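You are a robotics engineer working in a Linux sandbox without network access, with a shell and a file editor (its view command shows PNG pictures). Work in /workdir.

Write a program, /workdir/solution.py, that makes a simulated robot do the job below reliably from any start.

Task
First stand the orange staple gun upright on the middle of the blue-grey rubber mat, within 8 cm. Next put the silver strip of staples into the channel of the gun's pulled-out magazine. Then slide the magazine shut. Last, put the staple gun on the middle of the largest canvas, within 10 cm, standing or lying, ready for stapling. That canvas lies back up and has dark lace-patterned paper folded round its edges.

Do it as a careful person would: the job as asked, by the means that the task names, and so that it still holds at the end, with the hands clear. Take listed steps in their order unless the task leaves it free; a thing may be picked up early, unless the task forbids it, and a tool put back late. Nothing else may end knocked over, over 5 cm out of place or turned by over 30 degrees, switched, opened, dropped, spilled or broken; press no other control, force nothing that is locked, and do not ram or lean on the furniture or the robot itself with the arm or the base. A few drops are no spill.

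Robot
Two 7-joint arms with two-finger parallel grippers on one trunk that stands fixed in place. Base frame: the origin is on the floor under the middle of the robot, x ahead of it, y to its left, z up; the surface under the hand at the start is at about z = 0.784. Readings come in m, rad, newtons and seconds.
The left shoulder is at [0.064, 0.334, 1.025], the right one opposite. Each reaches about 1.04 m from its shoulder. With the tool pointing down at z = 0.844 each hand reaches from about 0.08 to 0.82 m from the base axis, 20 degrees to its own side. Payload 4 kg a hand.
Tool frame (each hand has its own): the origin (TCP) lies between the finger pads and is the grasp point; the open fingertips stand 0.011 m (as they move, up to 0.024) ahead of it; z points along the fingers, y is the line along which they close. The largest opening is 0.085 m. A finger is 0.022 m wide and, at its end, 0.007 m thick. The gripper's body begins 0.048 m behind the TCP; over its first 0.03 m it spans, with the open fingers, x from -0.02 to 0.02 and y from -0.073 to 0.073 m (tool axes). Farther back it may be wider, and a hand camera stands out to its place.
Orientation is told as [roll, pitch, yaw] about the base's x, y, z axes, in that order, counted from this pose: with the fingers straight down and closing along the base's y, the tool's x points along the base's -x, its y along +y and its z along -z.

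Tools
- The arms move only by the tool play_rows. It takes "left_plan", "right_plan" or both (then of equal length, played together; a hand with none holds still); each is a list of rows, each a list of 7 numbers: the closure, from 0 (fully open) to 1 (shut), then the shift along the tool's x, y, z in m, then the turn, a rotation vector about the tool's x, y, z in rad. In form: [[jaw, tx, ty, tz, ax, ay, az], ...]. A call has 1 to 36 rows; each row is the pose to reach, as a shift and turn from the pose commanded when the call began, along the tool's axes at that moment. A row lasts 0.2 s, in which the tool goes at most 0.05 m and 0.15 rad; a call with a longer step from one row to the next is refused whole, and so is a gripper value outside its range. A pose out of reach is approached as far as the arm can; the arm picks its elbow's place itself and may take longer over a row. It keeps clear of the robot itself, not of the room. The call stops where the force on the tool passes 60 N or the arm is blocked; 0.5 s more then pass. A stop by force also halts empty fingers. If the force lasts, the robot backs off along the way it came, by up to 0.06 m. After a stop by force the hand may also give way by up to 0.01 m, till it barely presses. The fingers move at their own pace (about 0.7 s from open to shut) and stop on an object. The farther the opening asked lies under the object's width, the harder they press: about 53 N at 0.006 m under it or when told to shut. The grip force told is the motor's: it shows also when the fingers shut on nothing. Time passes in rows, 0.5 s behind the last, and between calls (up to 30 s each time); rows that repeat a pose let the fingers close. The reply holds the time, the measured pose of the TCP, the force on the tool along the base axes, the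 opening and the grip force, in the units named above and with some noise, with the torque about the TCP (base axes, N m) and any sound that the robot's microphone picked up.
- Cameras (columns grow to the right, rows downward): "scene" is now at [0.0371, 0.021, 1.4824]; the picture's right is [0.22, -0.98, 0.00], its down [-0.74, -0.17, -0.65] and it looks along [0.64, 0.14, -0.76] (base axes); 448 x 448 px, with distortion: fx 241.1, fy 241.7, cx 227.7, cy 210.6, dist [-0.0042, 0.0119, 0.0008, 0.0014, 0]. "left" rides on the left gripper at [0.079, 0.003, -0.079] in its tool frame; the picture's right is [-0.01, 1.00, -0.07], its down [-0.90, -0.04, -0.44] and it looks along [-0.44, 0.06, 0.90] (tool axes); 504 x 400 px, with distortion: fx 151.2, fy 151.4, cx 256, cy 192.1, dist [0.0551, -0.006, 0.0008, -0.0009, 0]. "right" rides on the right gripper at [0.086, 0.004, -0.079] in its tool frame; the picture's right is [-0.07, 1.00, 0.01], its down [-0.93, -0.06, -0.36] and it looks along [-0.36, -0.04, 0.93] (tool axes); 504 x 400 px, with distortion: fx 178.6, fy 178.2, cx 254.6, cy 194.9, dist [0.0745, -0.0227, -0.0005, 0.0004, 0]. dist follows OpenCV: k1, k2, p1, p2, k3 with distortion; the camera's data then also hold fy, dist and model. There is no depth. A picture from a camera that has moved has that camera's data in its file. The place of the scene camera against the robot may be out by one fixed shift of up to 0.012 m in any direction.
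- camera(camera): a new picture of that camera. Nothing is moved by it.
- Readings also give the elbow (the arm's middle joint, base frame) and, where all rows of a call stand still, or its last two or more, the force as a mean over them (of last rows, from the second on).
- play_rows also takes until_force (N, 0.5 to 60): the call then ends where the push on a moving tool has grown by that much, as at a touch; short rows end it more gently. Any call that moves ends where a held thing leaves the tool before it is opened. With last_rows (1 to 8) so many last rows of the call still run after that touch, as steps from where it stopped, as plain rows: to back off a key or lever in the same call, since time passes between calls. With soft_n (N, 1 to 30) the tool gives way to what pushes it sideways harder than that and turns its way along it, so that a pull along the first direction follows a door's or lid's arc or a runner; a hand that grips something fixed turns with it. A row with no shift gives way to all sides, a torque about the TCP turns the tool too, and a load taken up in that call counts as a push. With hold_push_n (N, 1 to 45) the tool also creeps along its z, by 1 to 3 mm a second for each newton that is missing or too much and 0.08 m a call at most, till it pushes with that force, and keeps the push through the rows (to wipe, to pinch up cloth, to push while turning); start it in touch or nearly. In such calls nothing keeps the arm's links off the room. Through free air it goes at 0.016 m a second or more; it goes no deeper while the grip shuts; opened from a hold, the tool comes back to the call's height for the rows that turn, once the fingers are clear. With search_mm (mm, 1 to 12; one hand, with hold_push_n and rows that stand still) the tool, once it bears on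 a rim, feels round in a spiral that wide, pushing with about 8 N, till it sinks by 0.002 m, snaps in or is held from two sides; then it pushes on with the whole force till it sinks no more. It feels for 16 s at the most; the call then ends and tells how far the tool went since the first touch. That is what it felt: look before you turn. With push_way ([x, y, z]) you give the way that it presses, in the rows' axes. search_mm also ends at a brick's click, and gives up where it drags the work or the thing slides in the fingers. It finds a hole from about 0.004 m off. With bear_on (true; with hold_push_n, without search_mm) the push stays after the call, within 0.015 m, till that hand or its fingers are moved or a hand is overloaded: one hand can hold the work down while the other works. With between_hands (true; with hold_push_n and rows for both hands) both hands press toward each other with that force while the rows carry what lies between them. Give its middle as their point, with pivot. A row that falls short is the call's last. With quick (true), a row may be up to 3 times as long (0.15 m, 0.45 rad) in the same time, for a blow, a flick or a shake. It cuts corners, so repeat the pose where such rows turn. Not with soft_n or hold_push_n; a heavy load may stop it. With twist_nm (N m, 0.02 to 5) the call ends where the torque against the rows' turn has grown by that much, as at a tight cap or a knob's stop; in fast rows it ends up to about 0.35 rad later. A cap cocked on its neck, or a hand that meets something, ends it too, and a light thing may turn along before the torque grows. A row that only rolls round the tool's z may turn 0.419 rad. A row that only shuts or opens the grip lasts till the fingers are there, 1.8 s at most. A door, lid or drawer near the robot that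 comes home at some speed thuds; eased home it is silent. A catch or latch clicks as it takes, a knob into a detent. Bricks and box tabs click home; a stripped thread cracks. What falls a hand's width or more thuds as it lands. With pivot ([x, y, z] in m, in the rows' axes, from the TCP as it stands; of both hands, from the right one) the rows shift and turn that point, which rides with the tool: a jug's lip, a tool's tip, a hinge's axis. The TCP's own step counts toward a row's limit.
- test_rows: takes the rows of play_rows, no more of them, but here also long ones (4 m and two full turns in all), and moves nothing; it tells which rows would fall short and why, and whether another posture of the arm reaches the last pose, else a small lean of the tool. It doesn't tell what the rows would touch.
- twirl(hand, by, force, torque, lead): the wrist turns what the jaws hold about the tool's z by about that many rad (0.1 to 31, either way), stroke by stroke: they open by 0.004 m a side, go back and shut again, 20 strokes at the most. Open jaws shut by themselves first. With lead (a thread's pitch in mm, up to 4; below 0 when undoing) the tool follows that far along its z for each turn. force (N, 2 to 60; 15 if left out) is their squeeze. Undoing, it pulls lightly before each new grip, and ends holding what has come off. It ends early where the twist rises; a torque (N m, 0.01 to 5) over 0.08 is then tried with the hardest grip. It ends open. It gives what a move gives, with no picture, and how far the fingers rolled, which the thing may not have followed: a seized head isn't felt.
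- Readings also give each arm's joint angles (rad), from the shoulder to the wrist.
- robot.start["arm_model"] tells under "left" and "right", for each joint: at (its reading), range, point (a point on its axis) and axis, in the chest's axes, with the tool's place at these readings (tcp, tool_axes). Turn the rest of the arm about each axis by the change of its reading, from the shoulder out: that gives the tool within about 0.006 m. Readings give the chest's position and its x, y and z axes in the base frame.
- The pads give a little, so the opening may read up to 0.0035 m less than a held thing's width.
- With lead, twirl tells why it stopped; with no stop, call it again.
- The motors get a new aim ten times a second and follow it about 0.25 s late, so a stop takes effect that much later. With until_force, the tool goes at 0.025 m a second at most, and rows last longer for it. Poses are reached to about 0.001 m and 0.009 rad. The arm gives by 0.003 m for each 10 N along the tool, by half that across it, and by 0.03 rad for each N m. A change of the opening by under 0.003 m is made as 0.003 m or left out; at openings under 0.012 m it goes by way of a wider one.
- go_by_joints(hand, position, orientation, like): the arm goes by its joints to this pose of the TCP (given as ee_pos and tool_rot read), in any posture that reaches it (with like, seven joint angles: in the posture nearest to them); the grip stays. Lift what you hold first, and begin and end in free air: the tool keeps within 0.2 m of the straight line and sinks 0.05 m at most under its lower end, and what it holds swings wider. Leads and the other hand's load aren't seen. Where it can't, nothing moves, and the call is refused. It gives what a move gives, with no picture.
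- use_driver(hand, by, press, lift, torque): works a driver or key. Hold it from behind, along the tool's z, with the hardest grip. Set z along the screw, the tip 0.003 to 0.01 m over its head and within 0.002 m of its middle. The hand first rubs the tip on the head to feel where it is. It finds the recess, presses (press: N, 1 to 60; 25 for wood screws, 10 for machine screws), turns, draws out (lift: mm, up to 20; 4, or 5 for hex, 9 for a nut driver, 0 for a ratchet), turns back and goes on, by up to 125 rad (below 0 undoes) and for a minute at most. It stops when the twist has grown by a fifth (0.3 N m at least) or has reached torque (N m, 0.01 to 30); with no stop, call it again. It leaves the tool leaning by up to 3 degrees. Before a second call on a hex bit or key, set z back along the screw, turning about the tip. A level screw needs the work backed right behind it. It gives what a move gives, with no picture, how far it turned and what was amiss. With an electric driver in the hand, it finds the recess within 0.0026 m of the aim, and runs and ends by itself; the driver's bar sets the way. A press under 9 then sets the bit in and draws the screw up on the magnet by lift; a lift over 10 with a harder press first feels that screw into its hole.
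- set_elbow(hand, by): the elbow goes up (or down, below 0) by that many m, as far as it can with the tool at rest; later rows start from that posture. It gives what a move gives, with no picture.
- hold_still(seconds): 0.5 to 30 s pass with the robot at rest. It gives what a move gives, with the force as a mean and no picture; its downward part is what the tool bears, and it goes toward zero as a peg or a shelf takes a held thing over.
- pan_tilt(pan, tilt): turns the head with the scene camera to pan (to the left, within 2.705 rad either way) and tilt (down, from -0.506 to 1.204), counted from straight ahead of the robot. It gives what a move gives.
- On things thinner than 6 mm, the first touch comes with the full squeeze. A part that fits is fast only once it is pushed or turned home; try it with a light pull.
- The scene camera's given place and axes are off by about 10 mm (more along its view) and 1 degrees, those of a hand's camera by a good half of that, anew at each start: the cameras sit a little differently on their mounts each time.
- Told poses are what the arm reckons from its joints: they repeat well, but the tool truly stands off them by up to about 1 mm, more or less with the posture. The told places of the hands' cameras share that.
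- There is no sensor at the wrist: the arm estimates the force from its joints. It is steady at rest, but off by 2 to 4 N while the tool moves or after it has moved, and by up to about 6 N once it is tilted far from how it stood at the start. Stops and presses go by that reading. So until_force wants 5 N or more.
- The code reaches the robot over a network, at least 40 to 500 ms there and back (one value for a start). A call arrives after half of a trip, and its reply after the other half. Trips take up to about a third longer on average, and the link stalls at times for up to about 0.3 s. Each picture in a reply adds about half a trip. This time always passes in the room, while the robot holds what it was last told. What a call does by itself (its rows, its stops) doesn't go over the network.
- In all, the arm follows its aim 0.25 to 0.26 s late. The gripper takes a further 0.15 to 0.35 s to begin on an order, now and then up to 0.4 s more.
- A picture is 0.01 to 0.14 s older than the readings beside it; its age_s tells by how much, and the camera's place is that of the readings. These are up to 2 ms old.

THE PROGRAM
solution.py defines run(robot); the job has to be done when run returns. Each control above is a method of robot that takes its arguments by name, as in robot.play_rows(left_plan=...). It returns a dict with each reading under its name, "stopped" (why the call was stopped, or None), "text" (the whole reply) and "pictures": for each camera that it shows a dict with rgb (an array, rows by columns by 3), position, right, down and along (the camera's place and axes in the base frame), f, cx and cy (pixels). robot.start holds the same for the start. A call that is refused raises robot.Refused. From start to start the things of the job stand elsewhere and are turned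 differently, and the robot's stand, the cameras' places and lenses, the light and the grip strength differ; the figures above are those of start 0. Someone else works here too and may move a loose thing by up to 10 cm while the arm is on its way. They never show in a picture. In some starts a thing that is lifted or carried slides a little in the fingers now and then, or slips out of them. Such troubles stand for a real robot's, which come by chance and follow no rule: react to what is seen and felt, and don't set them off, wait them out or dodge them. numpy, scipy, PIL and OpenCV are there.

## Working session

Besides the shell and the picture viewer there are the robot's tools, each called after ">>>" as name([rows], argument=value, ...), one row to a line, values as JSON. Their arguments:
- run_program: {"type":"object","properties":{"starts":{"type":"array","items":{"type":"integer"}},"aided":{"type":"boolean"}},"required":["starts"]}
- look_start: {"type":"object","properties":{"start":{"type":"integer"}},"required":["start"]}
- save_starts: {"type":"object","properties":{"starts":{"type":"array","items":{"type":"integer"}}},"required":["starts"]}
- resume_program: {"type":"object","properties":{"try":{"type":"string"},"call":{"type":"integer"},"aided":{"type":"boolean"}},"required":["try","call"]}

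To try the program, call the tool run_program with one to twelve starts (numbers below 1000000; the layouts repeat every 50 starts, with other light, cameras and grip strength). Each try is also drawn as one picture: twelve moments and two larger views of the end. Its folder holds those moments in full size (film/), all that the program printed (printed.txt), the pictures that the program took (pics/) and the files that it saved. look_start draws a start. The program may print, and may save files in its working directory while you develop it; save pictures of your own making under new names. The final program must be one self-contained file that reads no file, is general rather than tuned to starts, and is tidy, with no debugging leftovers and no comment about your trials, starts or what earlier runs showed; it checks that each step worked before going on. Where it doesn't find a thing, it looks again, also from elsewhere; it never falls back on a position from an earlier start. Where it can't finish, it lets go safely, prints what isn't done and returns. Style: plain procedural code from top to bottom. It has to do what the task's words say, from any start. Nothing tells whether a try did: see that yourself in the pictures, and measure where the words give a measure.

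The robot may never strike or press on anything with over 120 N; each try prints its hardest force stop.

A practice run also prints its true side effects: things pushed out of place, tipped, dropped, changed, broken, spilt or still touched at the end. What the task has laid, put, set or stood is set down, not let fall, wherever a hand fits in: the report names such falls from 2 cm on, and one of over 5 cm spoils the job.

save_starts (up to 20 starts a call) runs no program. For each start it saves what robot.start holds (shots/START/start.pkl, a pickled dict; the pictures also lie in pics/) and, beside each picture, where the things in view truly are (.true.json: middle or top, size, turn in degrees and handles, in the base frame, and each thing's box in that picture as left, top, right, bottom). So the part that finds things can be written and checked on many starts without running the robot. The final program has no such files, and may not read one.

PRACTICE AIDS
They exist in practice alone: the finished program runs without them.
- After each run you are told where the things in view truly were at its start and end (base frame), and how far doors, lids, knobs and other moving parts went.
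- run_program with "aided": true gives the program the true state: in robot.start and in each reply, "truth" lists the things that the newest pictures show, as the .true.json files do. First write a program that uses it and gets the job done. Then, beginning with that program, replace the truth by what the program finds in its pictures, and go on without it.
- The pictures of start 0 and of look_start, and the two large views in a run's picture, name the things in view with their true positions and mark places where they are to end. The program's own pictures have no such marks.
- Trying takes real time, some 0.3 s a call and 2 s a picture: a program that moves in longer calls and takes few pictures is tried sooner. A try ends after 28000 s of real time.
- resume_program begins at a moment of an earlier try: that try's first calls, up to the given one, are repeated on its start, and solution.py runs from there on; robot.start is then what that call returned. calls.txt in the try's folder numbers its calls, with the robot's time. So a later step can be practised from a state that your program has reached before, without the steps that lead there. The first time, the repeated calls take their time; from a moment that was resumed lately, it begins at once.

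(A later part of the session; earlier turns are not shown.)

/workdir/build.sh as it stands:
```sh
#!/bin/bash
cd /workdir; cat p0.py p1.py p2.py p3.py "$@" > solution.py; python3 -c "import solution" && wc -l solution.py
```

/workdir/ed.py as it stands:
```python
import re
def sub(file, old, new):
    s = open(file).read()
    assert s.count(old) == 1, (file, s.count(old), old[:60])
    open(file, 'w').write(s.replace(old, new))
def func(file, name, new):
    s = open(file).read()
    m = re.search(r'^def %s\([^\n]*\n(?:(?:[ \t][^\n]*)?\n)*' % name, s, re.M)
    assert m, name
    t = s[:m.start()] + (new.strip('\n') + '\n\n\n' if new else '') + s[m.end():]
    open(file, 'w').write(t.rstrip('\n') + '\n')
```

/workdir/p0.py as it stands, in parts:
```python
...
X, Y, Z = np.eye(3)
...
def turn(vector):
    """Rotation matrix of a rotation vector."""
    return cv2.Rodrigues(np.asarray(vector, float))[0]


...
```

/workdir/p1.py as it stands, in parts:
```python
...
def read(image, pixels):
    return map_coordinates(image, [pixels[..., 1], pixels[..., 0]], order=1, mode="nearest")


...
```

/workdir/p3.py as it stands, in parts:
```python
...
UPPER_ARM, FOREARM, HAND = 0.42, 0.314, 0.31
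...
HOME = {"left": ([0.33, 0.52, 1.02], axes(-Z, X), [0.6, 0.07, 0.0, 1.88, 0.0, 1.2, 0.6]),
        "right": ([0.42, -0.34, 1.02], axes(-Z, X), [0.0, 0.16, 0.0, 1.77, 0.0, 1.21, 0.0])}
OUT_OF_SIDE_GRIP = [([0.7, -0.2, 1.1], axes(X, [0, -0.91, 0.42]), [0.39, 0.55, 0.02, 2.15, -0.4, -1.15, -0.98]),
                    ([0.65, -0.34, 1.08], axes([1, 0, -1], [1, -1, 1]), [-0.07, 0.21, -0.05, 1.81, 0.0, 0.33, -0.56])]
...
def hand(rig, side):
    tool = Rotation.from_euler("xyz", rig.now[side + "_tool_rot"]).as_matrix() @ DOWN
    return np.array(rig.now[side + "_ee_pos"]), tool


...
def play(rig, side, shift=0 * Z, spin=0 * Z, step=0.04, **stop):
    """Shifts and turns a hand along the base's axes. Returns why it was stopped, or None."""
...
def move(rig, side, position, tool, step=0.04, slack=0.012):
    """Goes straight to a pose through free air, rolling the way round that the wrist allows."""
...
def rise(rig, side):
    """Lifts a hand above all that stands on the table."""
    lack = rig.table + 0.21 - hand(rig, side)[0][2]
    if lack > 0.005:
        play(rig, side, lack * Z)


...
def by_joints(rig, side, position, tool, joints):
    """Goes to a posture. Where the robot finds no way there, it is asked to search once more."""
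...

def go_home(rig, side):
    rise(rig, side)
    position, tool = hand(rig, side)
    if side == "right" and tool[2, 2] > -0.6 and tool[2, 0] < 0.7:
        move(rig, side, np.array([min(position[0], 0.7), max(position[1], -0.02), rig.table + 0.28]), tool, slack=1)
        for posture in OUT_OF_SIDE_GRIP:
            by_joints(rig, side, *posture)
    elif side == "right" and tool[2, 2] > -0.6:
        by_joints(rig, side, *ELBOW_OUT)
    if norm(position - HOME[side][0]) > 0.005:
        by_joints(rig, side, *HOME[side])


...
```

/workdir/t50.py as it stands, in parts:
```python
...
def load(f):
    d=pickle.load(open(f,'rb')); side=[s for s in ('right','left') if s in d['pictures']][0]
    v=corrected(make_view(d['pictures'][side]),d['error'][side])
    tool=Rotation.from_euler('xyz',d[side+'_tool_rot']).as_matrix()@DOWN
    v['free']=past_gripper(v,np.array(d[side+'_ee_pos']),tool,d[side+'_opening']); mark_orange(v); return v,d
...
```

```bash
cd /workdir && grep -v "^   " runs/081_start57042/printed.txt | cut -c1-130 | awk '{k=$2 $3; sub(/\(.*/,"",k)} k!=p{print} {p=k}' | sed -n 20,75p; ls runs/080_start57042; sed -n 60,88p runs/080_start57042/calls.txt | tr '\n' ';'
```

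```text
> do_job/check_grip True 0.1s
> do_job/leave_gun None 0.0s
> find_gun/search_gun (([0.3667 0.0451 0.7751] rpy[-0.4 -0.4 99.3]) 0.8467) 0.4s
> do_job/find_gun view 0.4s
> follow/find_rectangle ([0.322 0.056 0.778] 1.8500 0.5328) 0.4s
> do_job/follow ([0.322 0.052 0.778] 1.8500) 1.1s
> fit look_into_channel (([0.3646 0.0425 0.7753] rpy[-0.5 -0.4 99.6]) 0.7961) guess ([0.3667 0.0451 0.7751] rpy[-0.4 -0.4 99.3])
> look_into_channel/centre_on_channel (([0.3651 0.0435 0.778 ] rpy[ 0.   0.  99.4]) 2.3281) 0.4s
> look_into_channel/channel_end 0.1930 0.0s
> look_into_channel/speckle_in_channel 0.0014514923 0.0s
> do_job/look_into_channel False 0.6s
> hover_over_strip/find_strips (([0.3408 0.4992 0.78  ] 0.9425 0.8972)) 2.7s
> find_strip/hover_over_strip True 5.6s
> take_strip/find_strip None 5.6s
> do_job/take_strip True 5.7s
Setback while loading the strip: the left hand lost its hold
> let_go None 0.0s
> find_gun/search_gun (([0.3675 0.0452 0.7749] rpy[-0.5 -0.4 99.4]) 0.8415) 0.4s
> do_job/find_gun view 0.4s
> follow/find_rectangle ([0.322 0.056 0.778] 1.8500 0.5265) 0.4s
> do_job/follow ([0.322 0.052 0.778] 1.8500) 1.1s
> fit look_into_channel (([0.3645 0.0422 0.7751] rpy[-0.6 -0.4 99.4]) 0.7940) guess ([0.3675 0.0452 0.7749] rpy[-0.5 -0.4 99.4])
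> look_into_channel/centre_on_channel (([0.3651 0.0437 0.778 ] rpy[ 0.   0.  99.5]) 2.3351) 0.4s
> look_into_channel/channel_end 0.1930 0.0s
> look_into_channel/speckle_in_channel 0.0013830662 0.0s
> do_job/look_into_channel False 0.6s
> hover_over_strip/find_strips (([0.3232 0.4215 0.78  ] 1.6057 0.1986)) 2.8s
> find_strip/hover_over_strip False 3.0s
> find_strip/find_strips (([0.3332 0.4491 0.78  ] 0.7679 0.7895) ([0.4736 0.4863 0.78  ] 2.0246 0.2340) ([0.4376 0.5391 0.78  ] 2.
> hover_over_strip/find_strips (([0.3348 0.4523 0.78  ] 0.7330 0.7890)) 2.6s
> find_strip/hover_over_strip True 5.4s
> take_strip/find_strip None 10.6s
> take_strip/crown_is_up False 0.0s
> hover_over_strip/find_strips (([0.3342 0.4526 0.78  ] 0.7679 0.8414)) 2.7s
> find_strip/hover_over_strip True 5.5s
> take_strip/find_strip None 5.5s
> do_job/take_strip False 16.2s
> lay_strip_aside/free_spot [0.44  0.25  0.772] 0.1s
> roll_strip/lay_strip_aside [0.4409 0.2507 0.7716] 0.1s
> do_job/roll_strip None 0.2s
> hover_over_strip/find_strips (([0.4395 0.2443 0.78  ] 0.0349 0.4630)) 2.7s
> find_strip/hover_over_strip True 5.5s
> take_strip/find_strip None 5.5s
> do_job/take_strip False 5.5s
> lay_strip_aside/free_spot [0.44  0.25  0.772] 0.1s
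> roll_strip/lay_strip_aside [0.4415 0.2491 0.7717] 0.1s
> do_job/roll_strip None 0.2s
> hover_over_strip/find_strips (([0.4409 0.2515 0.78  ] 0.0000 1.0484)) 2.6s
> find_strip/hover_over_strip True 5.4s
> take_strip/find_strip None 5.4s
> take_strip/crown_is_up True 0.0s
> hover_over_strip/find_strips (([0.4417 0.2506 0.78  ] 0.0698 1.1468)) 2.7s
> find_strip/hover_over_strip True 5.5s
> take_strip/find_strip None 5.5s
> do_job/take_strip True 11.0s
> seat_strip/centre_on_channel (([0.3654 0.0437 0.7782] rpy[ 0.   0.  99.5]) 2.0653) 0.0s
calls.txt
film
film.png
pics
printed.txt
solution.py
60 117.8 s play_rows;61 119.0 s hold_still;62 119.2 s camera;63 120.2 s play_rows;64 121.4 s hold_still;65 121.7 s camera;66 125.7 s play_rows;67 127.0 s play_rows;68 128.5 s play_rows;69 129.9 s play_rows;70 131.3 s play_rows;71 132.7 s play_rows;72 134.1 s play_rows;73 135.5 s play_rows;74 136.7 s hold_still;75 136.9 s camera;76 137.9 s play_rows;77 138.8 s play_rows;78 140.4 s play_rows;79 141.5 s play_rows;80 142.4 s play_rows;81 146.4 s go_by_joints;82 151.5 s go_by_joints;83 154.9 s go_by_joints;84 157.7 s play_rows;85 158.9 s hold_still;86 159.1 s camera;87 165.7 s play_rows;88 166.9 s hold_still;
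```

View /workdir/runs/080_start57042/film.png

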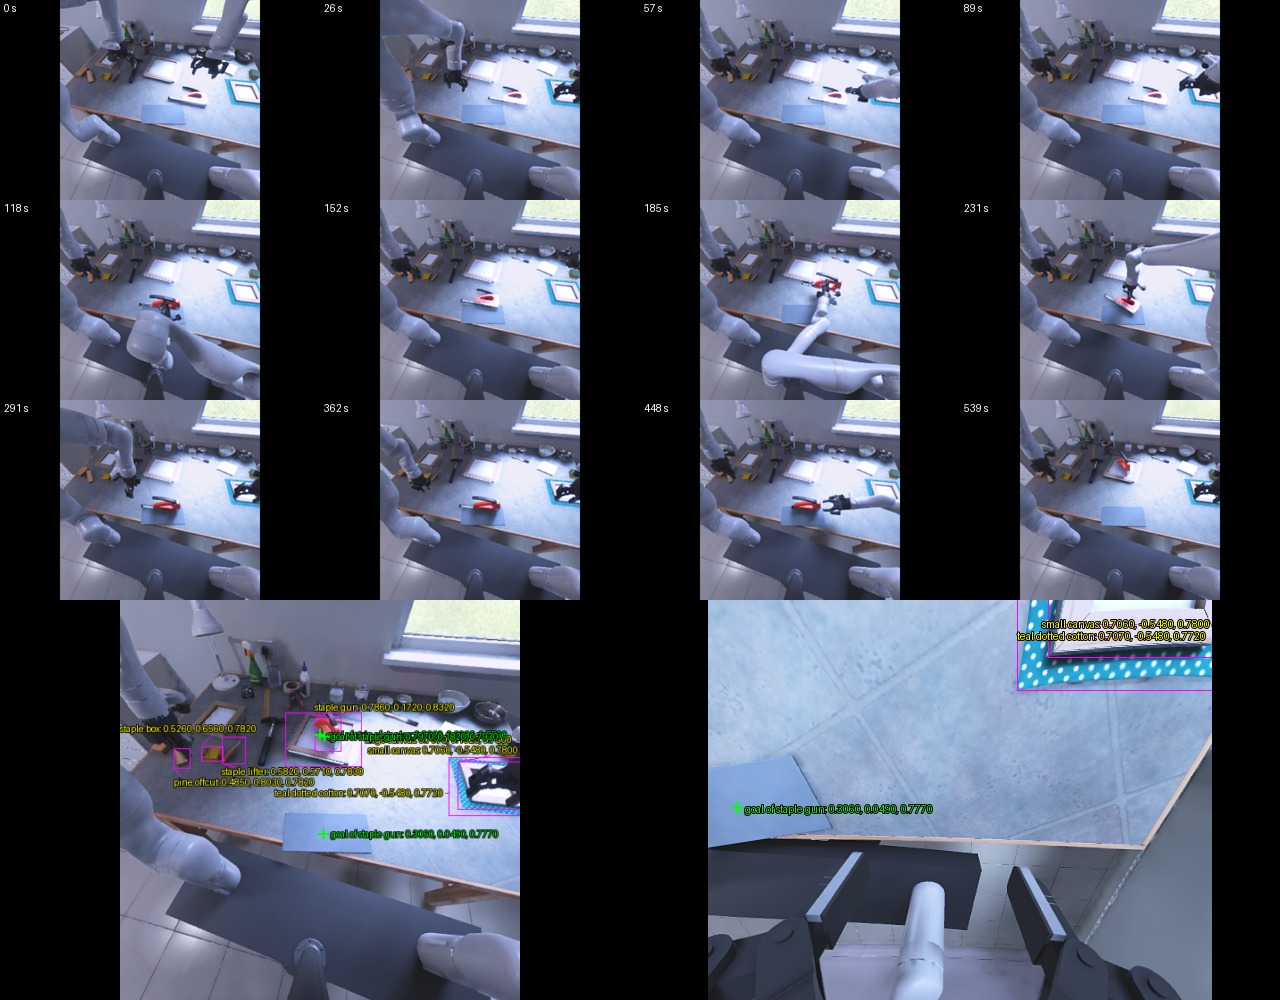

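```bash
cd /workdir && cat > probe.py <<'EOF'


def gun_t(r):
    t=r['truth']; t=t.get('things',t) if isinstance(t,dict) else t
    T={x['name']:x for x in t}
    return T.get('staple gun',{}).get('centre'), T.get('staple gun lever',{}).get('axis')


def run(robot):
    np.set_printoptions(precision=4, suppress=True)
    rig = SimpleNamespace(robot=robot, now=robot.start, table=0.772, jaw={"left": 0.0, "right": 0.46},
                          trail={"left": [], "right": []}, error=dict.fromkeys(HOME, np.zeros(6)))
    def show(tag):
        p,t=hand(rig,'right')
        print(tag,p,'wrist',p-HAND*t[:,2],np.round(rig.now['right_joint angles'],2),rig.now['right_elbow'],rig.now['stopped'],gun_t(robot.camera(camera='scene')))
    show('start')
    p,t=hand(rig,'right')
    side=np.cross(Z,t[:,2])
    for name,spin in (('straight',0*Z),('yaw+.3',0.3*Z),('yaw+.45',0.45*Z),('pitch.3',0.3*side),('pitch.5',0.5*side)):
        whole=(np.array([-0.06*t[:,2],spin])@t).ravel()
        r=robot.test_rows(right_plan=[[0.46]+(whole*k/4).tolist() for k in range(1,5)])
        print(name,r['text'][:420].replace('\n',' '))
    play(rig,'right',-0.06*t[:,2],step=0.015); show('back')
    rise(rig,'right'); show('rise')
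    position, tool = hand(rig, 'right')
    move(rig, 'right', np.array([min(position[0], 0.7), max(position[1], -0.02), rig.table + 0.28]), tool, slack=1); show('up')
    by_joints(rig,'right',*OUT_OF_SIDE_GRIP[0]); show('away')
EOF
./build.sh probe.py
```

```text
1411 solution.py
```

>>> resume_program(try="080_start57042", call=77, aided=true)

```text
start 57042: the program ran to its end; ended at 149 s after 14 calls; force stops 0; side effects: none; picture: runs/082_start57042/film.png
truly, at the start (base frame, m): staple gun middle [0.529, -0.15, 0.786], turned -155.0 degrees; iron rest top [0.321, 0.054, 0.777], turned -164.0 degrees; strip of staples middle [0.34, 0.5, 0.776], turned 143.0 degrees; staple channel top [0.462, -0.009, 0.786], turned -155.0 degrees; staple magazine middle [0.465, 0.008, 0.785], slid to 0.095 (shut 0.0, open 0.095); large canvas middle [0.798, 0.182, 0.78], turned 179.0 degrees; staple gun lever middle [0.605, -0.139, 0.785], turned to -0.0 degrees (shut 0.0, open 27.0); silicone iron rest middle [0.321, 0.054, 0.775], turned -164.0 degrees; staple lifter middle [0.582, 0.571, 0.783], turned -2.0 degrees; staple box middle [0.526, 0.656, 0.782], turned -77.0 degrees
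truly, at the end (base frame, m): staple gun middle [0.476, 0.039, 0.788], turned -159.0 degrees; iron rest top [0.321, 0.056, 0.777], turned -164.0 degrees; strip of staples middle [0.34, 0.5, 0.776], turned 143.0 degrees; staple channel top [0.472, 0.191, 0.786], turned -159.0 degrees; staple magazine middle [0.482, 0.205, 0.785], slid to 0.09 (shut 0.0, open 0.095); large canvas middle [0.798, 0.182, 0.78], turned 179.0 degrees; staple lifter middle [0.582, 0.571, 0.783], turned -2.0 degrees; staple box middle [0.526, 0.656, 0.782], turned -77.0 degrees; pine offcut middle [0.485, 0.803, 0.782], turned 44.0 degrees; staple gun lever middle [0.55, 0.018, 0.785], turned to -0.0 degrees (shut 0.0, open 27.0)
truly, parts that move: staple magazine slides from 0 (shut) to 95 (open) mm: 95 at the start, 90 to 95 on the way, 90 at the end; staple gun lever turns from 0 (shut) to 27 (open) degrees: -0 at the start, -0 to -0 on the way, -0 at the end
start [0.3505 0.0483 0.8671] wrist [ 0.0475 -0.0171  0.8676] [ 1.53  1.22 -0.09  2.18 -1.38 -1.71 -1.44] [0.0811, 0.065, 1.17] None ([0.362, 0.043, 0.837], [-0.98, -0.17, 0.0])
straight right hand would fall short: row 3, 4 (row 3: the arm would meet the robot's body; short by 0.01 m and 0.0 rad; no clear posture reaches the last pose from here; it does with the tool turned by [0.052, -0.244, 0.105] rad about the base axes)
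yaw+.3 every row is in reach
yaw+.45 right hand would fall short: row 4 (row 4: joint 4, 6 at its end (1 is at the shoulder); short by 0.004 m and 0.035 rad; another posture of the arm reaches the last pose)
pitch.3 right hand would fall short: row 3, 4 (row 3: the arm would meet the robot's body; short by 0.006 m and 0.035 rad; no clear posture reaches the last pose from here; it does with the tool turned by [0.087, -0.227, 0.087] rad about the base axes)
pitch.5 every row is in reach
back [0.317  0.041  0.8673] wrist [ 0.014  -0.0244  0.8678] [ 1.6   1.23 -0.14  2.2  -1.48 -1.73 -1.46] [0.0531, 0.0659, 1.1669] None ([0.362, 0.043, 0.837], [-0.98, -0.17, 0.0])
rise [0.3165 0.0409 0.9348] wrist [ 0.0134 -0.0243  0.9359] [ 1.59  1.03 -0.17  2.28 -1.48 -1.73 -1.34] [0.0601, 0.0301, 1.242] None ([0.362, 0.043, 0.837], [-0.98, -0.17, 0.0])
up [0.3165 0.0408 0.9367] wrist [ 0.0134 -0.0243  0.9364] [ 1.59  1.03 -0.17  2.28 -1.49 -1.73 -1.34] [0.059, 0.0301, 1.243] None ([0.362, 0.043, 0.837], [-0.98, -0.17, 0.0])
away [ 0.6999 -0.2004  1.1003] wrist [ 0.3899 -0.2002  1.1008] [ 0.38  0.55  0.02  2.15 -0.4  -1.15 -0.98] [0.2649, -0.2529, 1.3839] None ([0.476, 0.039, 0.788], [0.04, 0.02, 1.0])
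```

```bash
cd /workdir && python3 - <<'EOF'
import glob,re,numpy as np
for f in sorted(glob.glob('runs/0[5-8]*/printed.txt')):
    L=[l for l in open(f) if re.match(r'\s+\d+ (play_r|go_by_) R',l)]
    P=[np.array(eval(re.search(r'\[.*?\]',l)[0])) for l in L]
    for i,(l,p) in enumerate(zip(L,P)):
        if 'go_by_' in l and np.linalg.norm(p-[0.7,-0.2,1.1])<0.01 and i>4:
            back=np.linalg.norm(P[i-3]-P[i-4])
            if back<0.055 or P[i-1][2]<1.03: print(f.split('/')[1],l.split()[0],P[i-4],'back %.3f'%back,P[i-2][2],P[i-1][2],re.search(r'q\[.*?\]',L[i-3])[0])
EOF
python3 - <<'EOF'
s=open('/workdir/probe.py').read()
s=s[:s.index("    for name,spin")]+'''    play(rig,'right',-0.06*t[:,2],step=0.015); show('back')
    rise(rig,'right'); show('rise')
    p,t=hand(rig,'right')
    for name,spin in (('yaw+.1',0.1*Z),('yaw+.2',0.2*Z),('yaw+.3',0.3*Z),('yaw-.2',-0.2*Z),('pitch.3',0.3*side),('pitch.5',0.5*side),('both',0.15*Z+0.3*side)):
        rows=[[0.46,0,0,0]+(spin@t*k/4).tolist() for k in range(1,5)]+[[0.46]+(0.03*k*Z@t).tolist()+(spin@t).tolist() for k in range(1,5)]
        print(name,robot.test_rows(right_plan=rows)['text'][:150].replace('\\n',' '))
    play(rig,'right',spin=0.3*side); show('pitch')
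    rise(rig,'right'); show('rise')
    position, tool = hand(rig, 'right')
    move(rig, 'right', np.array([min(position[0], 0.7), max(position[1], -0.02), rig.table + 0.28]), tool, slack=1); show('up')
    by_joints(rig,'right',*OUT_OF_SIDE_GRIP[0]); show('away')
'''
open('/workdir/probe.py','w').write(s)
EOF
./build.sh probe.py
```

```text
050_start255 81 [ 0.3755 -0.0597  0.8864] back 0.060 0.9993 1.0244 q[ 1.59  1.23 -0.2   2.31 -1.74 -1.72 -1.58]
054_start7105 70 [ 0.3756 -0.059   0.8856] back 0.060 0.9993 1.0207 q[ 1.59  1.24 -0.2   2.29 -1.74 -1.72 -1.56]
057_start20406 80 [ 0.5127 -0.1318  0.8802] back 0.030 0.8849 1.0632 q[ 0.88  1.31 -0.1   2.53 -0.96 -2.05 -1.66]
057_start20510 76 [ 0.3695 -0.0233  0.8756] back 0.037 0.9881 1.0583 q[ 1.64  1.21 -0.06  2.21 -1.67 -1.61 -1.44]
063_start30214 70 [ 0.3702 -0.0305  0.881 ] back 0.038 0.9951 1.0653 q[ 1.63  1.21 -0.07  2.23 -1.68 -1.62 -1.47]
063_start30418 77 [ 0.3747 -0.0511  0.8715] back 0.060 0.9881 1.001 q[ 1.58  1.23 -0.22  2.29 -1.71 -1.7  -1.52]
063_start30524 67 [0.377  0.0087 0.8823] back 0.048 0.9959 1.0665 q[ 1.64  1.16 -0.06  2.17 -1.63 -1.61 -1.34]
065_start34317 70 [0.3698 0.0171 0.8768] back 0.037 0.9906 1.0613 q[ 1.66  1.21 -0.01  2.07 -1.68 -1.61 -1.27]
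065_start34520 67 [ 0.3777 -0.0461  0.8783] back 0.060 0.9918 1.0028 q[ 1.6   1.21 -0.18  2.26 -1.72 -1.69 -1.49]
073_start51542 67 [0.3449 0.0467 0.8689] back 0.026 0.9821 1.0513 q[ 1.63  1.19 -0.1   2.16 -1.52 -1.66 -1.31]
081_start57042 70 [0.3441 0.0477 0.8678] back 0.028 0.9826 1.0514 q[ 1.64  1.26 -0.09  2.12 -1.54 -1.72 -1.37]
1413 solution.py
```

>>> resume_program(try="080_start57042", call=77, aided=true)

```text
start 57042: the program ran to its end; ended at 153 s after 20 calls; force stops 0; side effects: none; picture: runs/083_start57042/film.png
truly, at the start (base frame, m): staple gun middle [0.529, -0.15, 0.786], turned -155.0 degrees; iron rest top [0.321, 0.054, 0.777], turned -164.0 degrees; strip of staples middle [0.34, 0.5, 0.776], turned 143.0 degrees; staple channel top [0.462, -0.009, 0.786], turned -155.0 degrees; staple magazine middle [0.465, 0.008, 0.785], slid to 0.095 (shut 0.0, open 0.095); large canvas middle [0.798, 0.182, 0.78], turned 179.0 degrees; staple gun lever middle [0.605, -0.139, 0.785], turned to -0.0 degrees (shut 0.0, open 27.0); silicone iron rest middle [0.321, 0.054, 0.775], turned -164.0 degrees; staple lifter middle [0.582, 0.571, 0.783], turned -2.0 degrees; staple box middle [0.526, 0.656, 0.782], turned -77.0 degrees
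truly, at the end (base frame, m): staple gun middle [0.362, 0.043, 0.837], turned 10.0 degrees; iron rest top [0.32, 0.056, 0.777], turned -164.0 degrees; strip of staples middle [0.34, 0.5, 0.776], turned 143.0 degrees; staple channel top [0.337, 0.182, 0.781], turned 10.0 degrees; staple magazine middle [0.335, 0.199, 0.785], slid to 0.09 (shut 0.0, open 0.095); large canvas middle [0.798, 0.182, 0.78], turned 179.0 degrees; staple lifter middle [0.582, 0.571, 0.783], turned -2.0 degrees; staple box middle [0.526, 0.656, 0.782], turned -77.0 degrees; pine offcut middle [0.485, 0.803, 0.782], turned 44.0 degrees
truly, parts that move: staple magazine slides from 0 (shut) to 95 (open) mm: 95 at the start, 90 to 95 on the way, 90 at the end; staple gun lever turns from 0 (shut) to 27 (open) degrees: -0 at the start, -0 to -0 on the way, -0 at the end
start [0.3505 0.0483 0.8671] wrist [ 0.0475 -0.0171  0.8676] [ 1.53  1.22 -0.09  2.18 -1.38 -1.71 -1.44] [0.0811, 0.065, 1.17] None ([0.362, 0.043, 0.837], [-0.98, -0.17, 0.0])
back [0.317  0.0408 0.8673] wrist [ 0.014  -0.0246  0.8678] [ 1.6   1.23 -0.14  2.2  -1.48 -1.73 -1.46] [0.0531, 0.0659, 1.1659] None ([0.362, 0.043, 0.837], [-0.98, -0.17, 0.0])
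rise [0.3166 0.0411 0.9348] wrist [ 0.0135 -0.0241  0.9359] [ 1.59  1.03 -0.17  2.28 -1.48 -1.73 -1.34] [0.0601, 0.0301, 1.242] None ([0.362, 0.043, 0.837], [-0.98, -0.17, 0.0])
yaw+.1 every row is in reach
yaw+.2 every row is in reach
yaw+.3 right hand would fall short: row 5, 6, 7, 8 (row 5: joint 4, 6 at its end (1 is at the shoulder); short by 0.031 m and 0.0 rad; no clear posture reach
yaw-.2 right hand would fall short: row 2, 3 (row 2: the arm would meet the robot's body; short by 0.0 m and 0.105 rad; another posture of the arm reaches th
pitch.3 right hand would fall short: row 1 (row 1: the arm would meet the robot's body; short by 0.0 m and 0.07 rad; another posture of the arm reaches the la
pitch.5 every row is in reach
both every row is in reach
pitch [0.3171 0.0404 0.9343] wrist [ 0.0271 -0.0216  1.0247] [ 1.46  0.76 -0.29  2.31 -1.47 -1.46 -1.08] [0.099, -0.0429, 1.33] None ([0.362, 0.043, 0.837], [-0.98, -0.17, 0.0])
rise [0.3166 0.0408 0.9819] wrist [ 0.0268 -0.0211  1.0729] [ 1.44  0.61 -0.31  2.3  -1.52 -1.43 -0.92] [0.0969, -0.0929, 1.3709] None ([0.362, 0.043, 0.837], [-0.98, -0.17, 0.0])
up [0.3166 0.0398 1.0519] wrist [ 0.0268 -0.0221  1.1429] [ 1.41  0.4  -0.34  2.24 -1.6  -1.4  -0.66] [0.0921, -0.1702, 1.4131] None ([0.362, 0.043, 0.837], [-0.98, -0.17, 0.0])
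away [ 0.7005 -0.1999  1.0995] wrist [ 0.3905 -0.2006  1.098 ] [ 0.39  0.55  0.03  2.15 -0.4  -1.16 -0.99] [0.267, -0.2508, 1.383] None ([0.362, 0.043, 0.837], None)
```

```bash
cd /workdir && cat > e_.py <<'EOF'
from ed import sub
sub('p3.py','''def go_home(rig, side):''','''def leave_side_grip(rig):
    """Takes the level right hand up and over the gun. Where the trunk holds it down, the wrist is tipped up."""
    position, tool = hand(rig, "right")
    above = np.array([min(position[0], 0.7), max(position[1], -0.02), rig.table + 0.28])
    for tip in (0.0, 0.3, 0.55):
        move(rig, "right", above, turn(tip * np.cross(Z, tool[:, 2])) @ tool, slack=1)
        if hand(rig, "right")[0][2] > above[2] - 0.03:
            break
    for posture in OUT_OF_SIDE_GRIP:
        by_joints(rig, "right", *posture)


def go_home(rig, side):''')
sub('p3.py','''        move(rig, side, np.array([min(position[0], 0.7), max(position[1], -0.02), rig.table + 0.28]), tool, slack=1)
        for posture in OUT_OF_SIDE_GRIP:
            by_joints(rig, side, *posture)
''','''        leave_side_grip(rig)
''')
EOF
PYTHONPATH=. python3 e_.py
python3 - <<'EOF'
s=open('/workdir/probe.py').read()
s=s[:s.index("    play(rig,'right',-0.06")]+'''    global play
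    old=play
    def play(*a,**k):
        r=old(*a,**k); show('play'); return r
    play(rig,'right',-0.06*t[:,2],step=0.015)
    go_home(rig,'right'); show('home')
'''
open('/workdir/probe.py','w').write(s)
EOF
./build.sh probe.py; grep -n go_by runs/080_start57042/calls.txt | sed -n 5,14p | tr '\n' ';'
```

```text
1418 solution.py
81:81 146.4 s go_by_joints;82:82 151.5 s go_by_joints;83:83 154.9 s go_by_joints;114:114 207.8 s go_by_joints;115:115 213.0 s go_by_joints;116:116 216.3 s go_by_joints;147:147 270.5 s go_by_joints;148:148 275.7 s go_by_joints;149:149 279.1 s go_by_joints;153:153 287.4 s go_by_joints;
```

>>> resume_program(try="080_start57042", call=77, aided=true)

```text
start 57042: the program ran to its end; ended at 161 s after 15 calls; force stops 0; side effects: none; picture: runs/084_start57042/film.png
truly, at the start (base frame, m): staple gun middle [0.529, -0.15, 0.786], turned -155.0 degrees; iron rest top [0.321, 0.054, 0.777], turned -164.0 degrees; strip of staples middle [0.34, 0.5, 0.776], turned 143.0 degrees; staple channel top [0.462, -0.009, 0.786], turned -155.0 degrees; staple magazine middle [0.465, 0.008, 0.785], slid to 0.095 (shut 0.0, open 0.095); large canvas middle [0.798, 0.182, 0.78], turned 179.0 degrees; staple gun lever middle [0.605, -0.139, 0.785], turned to -0.0 degrees (shut 0.0, open 27.0); silicone iron rest middle [0.321, 0.054, 0.775], turned -164.0 degrees; staple lifter middle [0.582, 0.571, 0.783], turned -2.0 degrees; staple box middle [0.526, 0.656, 0.782], turned -77.0 degrees
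truly, at the end (base frame, m): staple gun middle [0.362, 0.043, 0.837], turned 10.0 degrees; iron rest top [0.32, 0.056, 0.777], turned -164.0 degrees; strip of staples middle [0.34, 0.5, 0.776], turned 143.0 degrees; staple channel top [0.337, 0.182, 0.781], turned 10.0 degrees; staple magazine middle [0.335, 0.199, 0.785], slid to 0.09 (shut 0.0, open 0.095); large canvas middle [0.798, 0.182, 0.78], turned 179.0 degrees; staple lifter middle [0.582, 0.571, 0.783], turned -2.0 degrees; staple box middle [0.526, 0.656, 0.782], turned -77.0 degrees; pine offcut middle [0.485, 0.803, 0.782], turned 44.0 degrees; staple gun lever middle [0.361, 0.049, 0.914], turned to -0.0 degrees (shut 0.0, open 27.0); small canvas middle [0.706, -0.548, 0.78], turned -82.0 degrees; teal dotted cotton middle [0.707, -0.548, 0.772], its own corners [[0.551, -0.432, 0.772], [0.59, -0.7, 0.772], [0.859, -0.663, 0.772], [0.82, -0.395, 0.772]], 100% lying open
truly, parts that move: staple magazine slides from 0 (shut) to 95 (open) mm: 95 at the start, 90 to 95 on the way, 90 at the end; staple gun lever turns from 0 (shut) to 27 (open) degrees: -0 at the start, -0 to -0 on the way, -0 at the end
start [0.3505 0.0483 0.8671] wrist [ 0.0475 -0.0171  0.8676] [ 1.53  1.22 -0.09  2.18 -1.38 -1.71 -1.44] [0.0811, 0.065, 1.17] None ([0.362, 0.043, 0.837], [-0.98, -0.17, 0.0])
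play [0.317  0.0408 0.8673] wrist [ 0.014  -0.0246  0.8678] [ 1.6   1.23 -0.14  2.2  -1.48 -1.73 -1.46] [0.0531, 0.0659, 1.1659] None ([0.362, 0.043, 0.837], [-0.98, -0.17, 0.0])
play [0.3166 0.0411 0.935 ] wrist [ 0.0135 -0.0241  0.9361] [ 1.59  1.03 -0.17  2.28 -1.48 -1.73 -1.34] [0.0601, 0.0301, 1.242] None ([0.362, 0.043, 0.837], [-0.98, -0.17, 0.0])
play [0.3165 0.0411 0.9366] wrist [ 0.0134 -0.024   0.9363] [ 1.59  1.03 -0.17  2.28 -1.49 -1.73 -1.34] [0.059, 0.0301, 1.242] None ([0.362, 0.043, 0.837], [-0.98, -0.17, 0.0])
play [0.3165 0.0411 0.9364] wrist [ 0.0134 -0.024   0.9361] [ 1.59  1.03 -0.17  2.28 -1.49 -1.73 -1.34] [0.059, 0.0301, 1.242] None ([0.362, 0.043, 0.837], [-0.98, -0.17, 0.0])
play [0.3165 0.0413 1.0526] wrist [ 0.0581 -0.0141  1.2146] [ 1.21  0.25 -0.43  2.12 -1.81 -1.17 -0.3 ] [0.1019, -0.2359, 1.4331] None ([0.362, 0.043, 0.837], [-0.98, -0.17, 0.0])
home [ 0.4196 -0.3401  1.0199] wrist [ 0.4187 -0.3401  1.3299] [-0.05  0.16 -0.03  1.78  0.    1.21  0.03] [0.125, -0.3392, 1.4408] None ([0.362, 0.043, 0.837], [-0.98, -0.17, 0.0])
```

>>> resume_program(try="063_start30418", call=73, aided=true)

```text
start 30418: the program ran to its end; ended at 163 s after 15 calls; force stops 0; side effects: none; picture: runs/085_start30418/film.png
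truly, at the start (base frame, m): staple gun middle [0.52, -0.249, 0.791], turned -163.0 degrees; iron rest top [0.368, -0.038, 0.782], turned -5.0 degrees; strip of staples middle [0.331, 0.314, 0.781], turned -95.0 degrees; staple channel top [0.474, -0.099, 0.791], turned -163.0 degrees; staple magazine middle [0.48, -0.083, 0.791], slid to 0.095 (shut 0.0, open 0.095); large canvas middle [0.765, 0.078, 0.785], turned 94.0 degrees; silicone iron rest middle [0.368, -0.038, 0.78], turned -5.0 degrees; staple gun lever middle [0.597, -0.248, 0.79], turned to -0.0 degrees (shut 0.0, open 27.0)
truly, at the end (base frame, m): staple gun middle [0.39, -0.059, 0.842], turned 0.0 degrees; iron rest top [0.368, -0.038, 0.782], turned -5.0 degrees; strip of staples middle [0.331, 0.314, 0.781], turned -95.0 degrees; staple channel top [0.389, 0.087, 0.786], turned 0.0 degrees; staple magazine middle [0.389, 0.104, 0.79], slid to 0.095 (shut 0.0, open 0.095); large canvas middle [0.765, 0.078, 0.785], turned 94.0 degrees; staple gun lever middle [0.39, -0.053, 0.919], turned to -0.0 degrees (shut 0.0, open 27.0); staple box middle [0.629, 0.557, 0.787], turned -48.0 degrees; staple lifter middle [0.679, 0.457, 0.788], turned -10.0 degrees; silicone iron rest middle [0.368, -0.038, 0.78], turned -5.0 degrees; pine offcut middle [0.63, 0.703, 0.787], turned -47.0 degrees
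truly, parts that move: staple magazine slides from 0 (shut) to 95 (open) mm: 95 at the start, 95 to 95 on the way, 95 at the end; staple gun lever turns from 0 (shut) to 27 (open) degrees: -0 at the start, -0 to -0 on the way, -0 at the end
start [ 0.3746 -0.0514  0.8714] wrist [ 0.0647 -0.0525  0.8792] [ 1.6   1.22  0.06  2.31 -1.54 -1.49 -1.52] [0.053, 0.0641, 1.1711] None ([0.39, -0.059, 0.842], [-1.0, -0.01, 0.0])
play [ 0.3138 -0.0519  0.873 ] wrist [ 0.0039 -0.053   0.8814] [ 1.58  1.23 -0.22  2.29 -1.71 -1.7  -1.52] [0.0599, 0.0659, 1.1671] None ([0.39, -0.059, 0.842], [-1.0, -0.01, 0.0])
play [ 0.3138 -0.0519  0.9829] wrist [ 0.0039 -0.0532  0.9916] [ 1.56  0.87 -0.28  2.39 -1.76 -1.73 -1.28] [0.0701, -0.0081, 1.2961] None ([0.39, -0.059, 0.842], [-1.0, -0.01, 0.0])
play [ 0.3135 -0.0458  0.9951] wrist [ 0.0036 -0.0469  1.0035] [ 1.56  0.83 -0.28  2.38 -1.75 -1.74 -1.22] [0.071, -0.0211, 1.3101] None ([0.39, -0.059, 0.842], [-1.0, -0.01, 0.0])
play [ 0.3135 -0.0459  0.9948] wrist [ 0.0036 -0.047   1.0032] [ 1.56  0.83 -0.28  2.38 -1.75 -1.74 -1.22] [0.0699, -0.0201, 1.3089] None ([0.39, -0.059, 0.842], [-1.0, -0.01, 0.0])
play [ 0.3135 -0.0459  0.9949] wrist [ 0.0036 -0.047   1.0033] [ 1.56  0.83 -0.28  2.38 -1.75 -1.74 -1.22] [0.0699, -0.0201, 1.3089] None ([0.39, -0.059, 0.842], [-1.0, -0.01, 0.0])
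home [ 0.4204 -0.3403  1.02  ] wrist [ 0.4204 -0.3397  1.33  ] [-0.03  0.16 -0.    1.77  0.    1.21  0.04] [0.126, -0.3381, 1.4399] None ([0.39, -0.059, 0.842], [-1.0, -0.01, 0.0])
```

```bash
cd /workdir && cat > e_.py <<'EOF'
from ed import sub
sub('p3.py','''    """Takes the level right hand up and over the gun. Where the trunk holds it down, the wrist is tipped up."""
    position, tool = hand(rig, "right")
    above = np.array([min(position[0], 0.7), max(position[1], -0.02), rig.table + 0.28])
    for tip in (0.0, 0.3, 0.55):
        move(rig, "right", above, turn(tip * np.cross(Z, tool[:, 2])) @ tool, slack=1)
        if hand(rig, "right")[0][2] > above[2] - 0.03:
            break
''','''    """Takes the level right hand up and over the gun. Where the trunk holds it down, the wrist is swung clear."""
    forward = hand(rig, "right")[1][:, 2]
    for spin in (np.copysign(0.15, forward[1]) * Z, 0.3 * np.cross(Z, forward)):
        if hand(rig, "right")[0][2] < rig.table + 0.2:
            play(rig, "right", spin=spin)
            rise(rig, "right")
    (x, y, _), tool = hand(rig, "right")
    move(rig, "right", np.array([np.clip(x, 0.35, 0.7), max(y, -0.02), rig.table + 0.28]), tool, slack=1)
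''')
EOF
PYTHONPATH=. python3 e_.py; sed -i "s/np.round(rig.now\['right_joint angles'\],2),rig.now\['right_elbow'\],//" probe.py; ./build.sh probe.py
```

```text
1419 solution.py
```

>>> resume_program(try="080_start57042", call=77, aided=true)

```text
start 57042: the program ran to its end; ended at 159 s after 15 calls; force stops 0; side effects: none; picture: runs/086_start57042/film.png
truly, at the start (base frame, m): staple gun middle [0.529, -0.15, 0.786], turned -155.0 degrees; iron rest top [0.321, 0.054, 0.777], turned -164.0 degrees; strip of staples middle [0.34, 0.5, 0.776], turned 143.0 degrees; staple channel top [0.462, -0.009, 0.786], turned -155.0 degrees; staple magazine middle [0.465, 0.008, 0.785], slid to 0.095 (shut 0.0, open 0.095); large canvas middle [0.798, 0.182, 0.78], turned 179.0 degrees; staple gun lever middle [0.605, -0.139, 0.785], turned to -0.0 degrees (shut 0.0, open 27.0); silicone iron rest middle [0.321, 0.054, 0.775], turned -164.0 degrees; staple lifter middle [0.582, 0.571, 0.783], turned -2.0 degrees; staple box middle [0.526, 0.656, 0.782], turned -77.0 degrees
truly, at the end (base frame, m): staple gun middle [0.362, 0.043, 0.837], turned 10.0 degrees; iron rest top [0.32, 0.056, 0.777], turned -164.0 degrees; strip of staples middle [0.34, 0.5, 0.776], turned 143.0 degrees; staple channel top [0.337, 0.182, 0.781], turned 10.0 degrees; staple magazine middle [0.335, 0.199, 0.785], slid to 0.09 (shut 0.0, open 0.095); large canvas middle [0.798, 0.182, 0.78], turned 179.0 degrees; staple lifter middle [0.582, 0.571, 0.783], turned -2.0 degrees; staple box middle [0.526, 0.656, 0.782], turned -77.0 degrees; pine offcut middle [0.485, 0.803, 0.782], turned 44.0 degrees; staple gun lever middle [0.361, 0.049, 0.914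], turned to -0.0 degrees (shut 0.0, open 27.0); small canvas middle [0.706, -0.548, 0.78], turned -82.0 degrees; teal dotted cotton middle [0.707, -0.548, 0.772], its own corners [[0.551, -0.432, 0.772], [0.59, -0.7, 0.772], [0.859, -0.663, 0.772], [0.82, -0.395, 0.772]], 100% lying open
truly, parts that move: staple magazine slides from 0 (shut) to 95 (open) mm: 95 at the start, 90 to 95 on the way, 90 at the end; staple gun lever turns from 0 (shut) to 27 (open) degrees: -0 at the start, -0 to -0 on the way, -0 at the end
start [0.3505 0.0483 0.8671] wrist [ 0.0475 -0.0171  0.8676] None ([0.362, 0.043, 0.837], [-0.98, -0.17, 0.0])
play [0.317  0.0408 0.8673] wrist [ 0.014  -0.0246  0.8678] None ([0.362, 0.043, 0.837], [-0.98, -0.17, 0.0])
play [0.3166 0.0411 0.935 ] wrist [ 0.0135 -0.0241  0.9361] None ([0.362, 0.043, 0.837], [-0.98, -0.17, 0.0])
play [0.3167 0.0407 0.9339] wrist [ 0.0269 -0.0695  0.9338] None ([0.362, 0.043, 0.837], [-0.98, -0.17, 0.0])
play [0.3164 0.0409 0.9827] wrist [ 0.0263 -0.0685  0.9832] None ([0.362, 0.043, 0.837], [-0.98, -0.17, 0.0])
play [0.3501 0.041  1.0521] wrist [ 0.06   -0.0684  1.0526] None ([0.362, 0.043, 0.837], [-0.98, -0.17, 0.0])
home [ 0.4196 -0.3403  1.0204] wrist [ 0.4196 -0.3409  1.3304] None ([0.362, 0.043, 0.837], [-0.98, -0.17, 0.0])
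```

>>> resume_program(try="080_start57042", call=110, aided=true)

```text
start 57042: the program ran to its end; ended at 220 s after 11 calls; force stops 0; side effects: none; picture: runs/087_start57042/film.png
truly, at the start (base frame, m): staple gun middle [0.529, -0.15, 0.786], turned -155.0 degrees; iron rest top [0.321, 0.054, 0.777], turned -164.0 degrees; strip of staples middle [0.34, 0.5, 0.776], turned 143.0 degrees; staple channel top [0.462, -0.009, 0.786], turned -155.0 degrees; staple magazine middle [0.465, 0.008, 0.785], slid to 0.095 (shut 0.0, open 0.095); large canvas middle [0.798, 0.182, 0.78], turned 179.0 degrees; staple gun lever middle [0.605, -0.139, 0.785], turned to -0.0 degrees (shut 0.0, open 27.0); silicone iron rest middle [0.321, 0.054, 0.775], turned -164.0 degrees; staple lifter middle [0.582, 0.571, 0.783], turned -2.0 degrees; staple box middle [0.526, 0.656, 0.782], turned -77.0 degrees
truly, at the end (base frame, m): staple gun middle [0.621, -0.131, 0.786], turned -155.0 degrees; iron rest top [0.321, 0.056, 0.777], turned -164.0 degrees; strip of staples middle [0.34, 0.5, 0.776], turned 143.0 degrees; staple channel top [0.556, -0.003, 0.786], turned -155.0 degrees; staple magazine middle [0.559, 0.015, 0.786], slid to 0.0816 (shut 0.0, open 0.095); large canvas middle [0.798, 0.182, 0.78], turned 179.0 degrees; staple lifter middle [0.582, 0.571, 0.783], turned -2.0 degrees; staple box middle [0.526, 0.656, 0.782], turned -77.0 degrees; pine offcut middle [0.485, 0.803, 0.782], turned 44.0 degrees; staple gun lever middle [0.698, -0.12, 0.785], turned to -0.0 degrees (shut 0.0, open 27.0); small canvas middle [0.706, -0.548, 0.78], turned -82.0 degrees; teal dotted cotton middle [0.707, -0.548, 0.772], its own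 corners [[0.551, -0.432, 0.772], [0.59, -0.7, 0.772], [0.859, -0.663, 0.772], [0.82, -0.395, 0.772]], 100% lying open
truly, parts that move: staple magazine slides from 0 (shut) to 95 (open) mm: 95 at the start, 81.6 to 95 on the way, 81.6 at the end; staple gun lever turns from 0 (shut) to 27 (open) degrees: -0 at the start, -0 to -0 on the way, -0 at the end
start [ 0.3406 -0.0133  0.9202] wrist [ 0.0608 -0.0661  1.0428] None ([0.621, -0.131, 0.786], [0.01, 0.0, 1.0])
play [ 0.2861 -0.0231  0.9439] wrist [ 0.0064 -0.0761  1.0666] None ([0.621, -0.131, 0.786], None)
play [ 0.2864 -0.0234  0.9819] wrist [ 0.007  -0.0761  1.1054] None ([0.621, -0.131, 0.786], None)
play [ 0.3496 -0.0198  1.0516] wrist [ 0.0696 -0.0722  1.1739] None ([0.621, -0.131, 0.786], [0.01, 0.0, 1.0])
home [ 0.4203 -0.34    1.0205] wrist [ 0.4203 -0.3406  1.3305] None ([0.621, -0.131, 0.786], [0.01, 0.0, 1.0])
```

>>> resume_program(try="063_start30418", call=73, aided=true)

```text
start 30418: the program ran to its end; ended at 160 s after 11 calls; force stops 0; side effects: none; picture: runs/088_start30418/film.png
truly, at the start (base frame, m): staple gun middle [0.52, -0.249, 0.791], turned -163.0 degrees; iron rest top [0.368, -0.038, 0.782], turned -5.0 degrees; strip of staples middle [0.331, 0.314, 0.781], turned -95.0 degrees; staple channel top [0.474, -0.099, 0.791], turned -163.0 degrees; staple magazine middle [0.48, -0.083, 0.791], slid to 0.095 (shut 0.0, open 0.095); large canvas middle [0.765, 0.078, 0.785], turned 94.0 degrees; silicone iron rest middle [0.368, -0.038, 0.78], turned -5.0 degrees; staple gun lever middle [0.597, -0.248, 0.79], turned to -0.0 degrees (shut 0.0, open 27.0)
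truly, at the end (base frame, m): staple gun middle [0.39, -0.059, 0.842], turned 0.0 degrees; iron rest top [0.368, -0.038, 0.782], turned -5.0 degrees; strip of staples middle [0.331, 0.314, 0.781], turned -95.0 degrees; staple channel top [0.389, 0.087, 0.786], turned 0.0 degrees; staple magazine middle [0.389, 0.104, 0.79], slid to 0.095 (shut 0.0, open 0.095); large canvas middle [0.765, 0.078, 0.785], turned 94.0 degrees; staple gun lever middle [0.39, -0.053, 0.919], turned to -0.0 degrees (shut 0.0, open 27.0); staple box middle [0.629, 0.557, 0.787], turned -48.0 degrees; staple lifter middle [0.679, 0.457, 0.788], turned -10.0 degrees; silicone iron rest middle [0.368, -0.038, 0.78], turned -5.0 degrees; pine offcut middle [0.63, 0.703, 0.787], turned -47.0 degrees
truly, parts that move: staple magazine slides from 0 (shut) to 95 (open) mm: 95 at the start, 95 to 95 on the way, 95 at the end; staple gun lever turns from 0 (shut) to 27 (open) degrees: -0 at the start, -0 to -0 on the way, -0 at the end
start [ 0.3746 -0.0514  0.8714] wrist [ 0.0647 -0.0525  0.8792] None ([0.39, -0.059, 0.842], [-1.0, -0.01, 0.0])
play [ 0.3139 -0.0517  0.8727] wrist [ 0.004  -0.0528  0.8811] None ([0.39, -0.059, 0.842], [-1.0, -0.01, 0.0])
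play [ 0.3137 -0.0518  0.9824] wrist [ 0.0038 -0.0528  0.9916] None ([0.39, -0.059, 0.842], [-1.0, -0.01, 0.0])
play [ 0.3499 -0.0202  1.0526] wrist [ 0.04   -0.0213  1.061 ] None ([0.39, -0.059, 0.842], [-1.0, -0.01, 0.0])
home [ 0.4197 -0.3395  1.02  ] wrist [ 0.4185 -0.3395  1.33  ] None ([0.39, -0.059, 0.842], [-1.0, -0.01, 0.0])
```

```bash
cd /workdir && ./build.sh && mkdir -p old/v15 && cp p0.py p1.py p2.py p3.py solution.py old/v15/ && md5sum solution.py && awk 'length>120' solution.py | wc -l && diff old/v14/solution.py solution.py
cat > t81.py <<'EOF'
# how often the gun was rolled upright in each try of a run
import sys,glob,json,re
for d in sorted(glob.glob(f'runs/{sys.argv[1]}_*')):
    lv=[json.load(open(f))['along'][2]>-0.3 and abs(json.load(open(f))['right'][2])>0.7 for f in sorted(glob.glob(d+'/pics/*_right.json'))]
    print(d.split('start')[1],sum(b and not a for a,b in zip(lv,lv[1:])),open(d+'/printed.txt').read().count('right hand lost'),end='; ')
print()
EOF
for r in 077 078 079 080; do python3 t81.py $r; done
```

```text
1395 solution.py
d25210050486946d46492216b82229d7  solution.py
0
670a671,683
> def leave_side_grip(rig):
>     """Takes the level right hand up and over the gun. Where the trunk holds it down, the wrist is swung clear."""
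>     forward = hand(rig, "right")[1][:, 2]
>     for spin in (np.copysign(0.15, forward[1]) * Z, 0.3 * np.cross(Z, forward)):
>         if hand(rig, "right")[0][2] < rig.table + 0.2:
>             play(rig, "right", spin=spin)
>             rise(rig, "right")
>     (x, y, _), tool = hand(rig, "right")
>     move(rig, "right", np.array([np.clip(x, 0.35, 0.7), max(y, -0.02), rig.table + 0.28]), tool, slack=1)
>     for posture in OUT_OF_SIDE_GRIP:
>         by_joints(rig, "right", *posture)
> 
> 
675,677c688
<         move(rig, side, np.array([min(position[0], 0.7), max(position[1], -0.02), rig.table + 0.28]), tool, slack=1)
<         for posture in OUT_OF_SIDE_GRIP:
<             by_joints(rig, side, *posture)
---
>         leave_side_grip(rig)
54029 1 0; 54104 1 0; 54186 1 1; 54210 1 0; 54287 1 0; 54315 1 0; 54372 1 0; 54427 1 0; 54483 1 0; 54545 1 0; 54598 1 0; 54666 1 0; 
55002 1 0; 55053 1 0; 55105 1 1; 55157 1 0; 55208 1 0; 55261 1 1; 55312 1 0; 55364 1 0; 55419 1 0; 55470 1 0; 55523 1 0; 55574 1 0; 
56025 1 0; 56076 1 0; 56128 1 0; 56180 1 0; 56231 1 0; 56282 1 0; 56334 1 0; 56385 1 0; 56438 1 0; 56489 1 0; 56540 1 0; 56591 1 1; 
57042 3 0; 57093 1 0; 57144 1 0; 57196 1 0; 57247 1 0; 57299 1 0; 57300 1 1; 57356 1 0; 57409 1 2; 57463 1 0; 57517 1 1; 57571 1 0; 
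```

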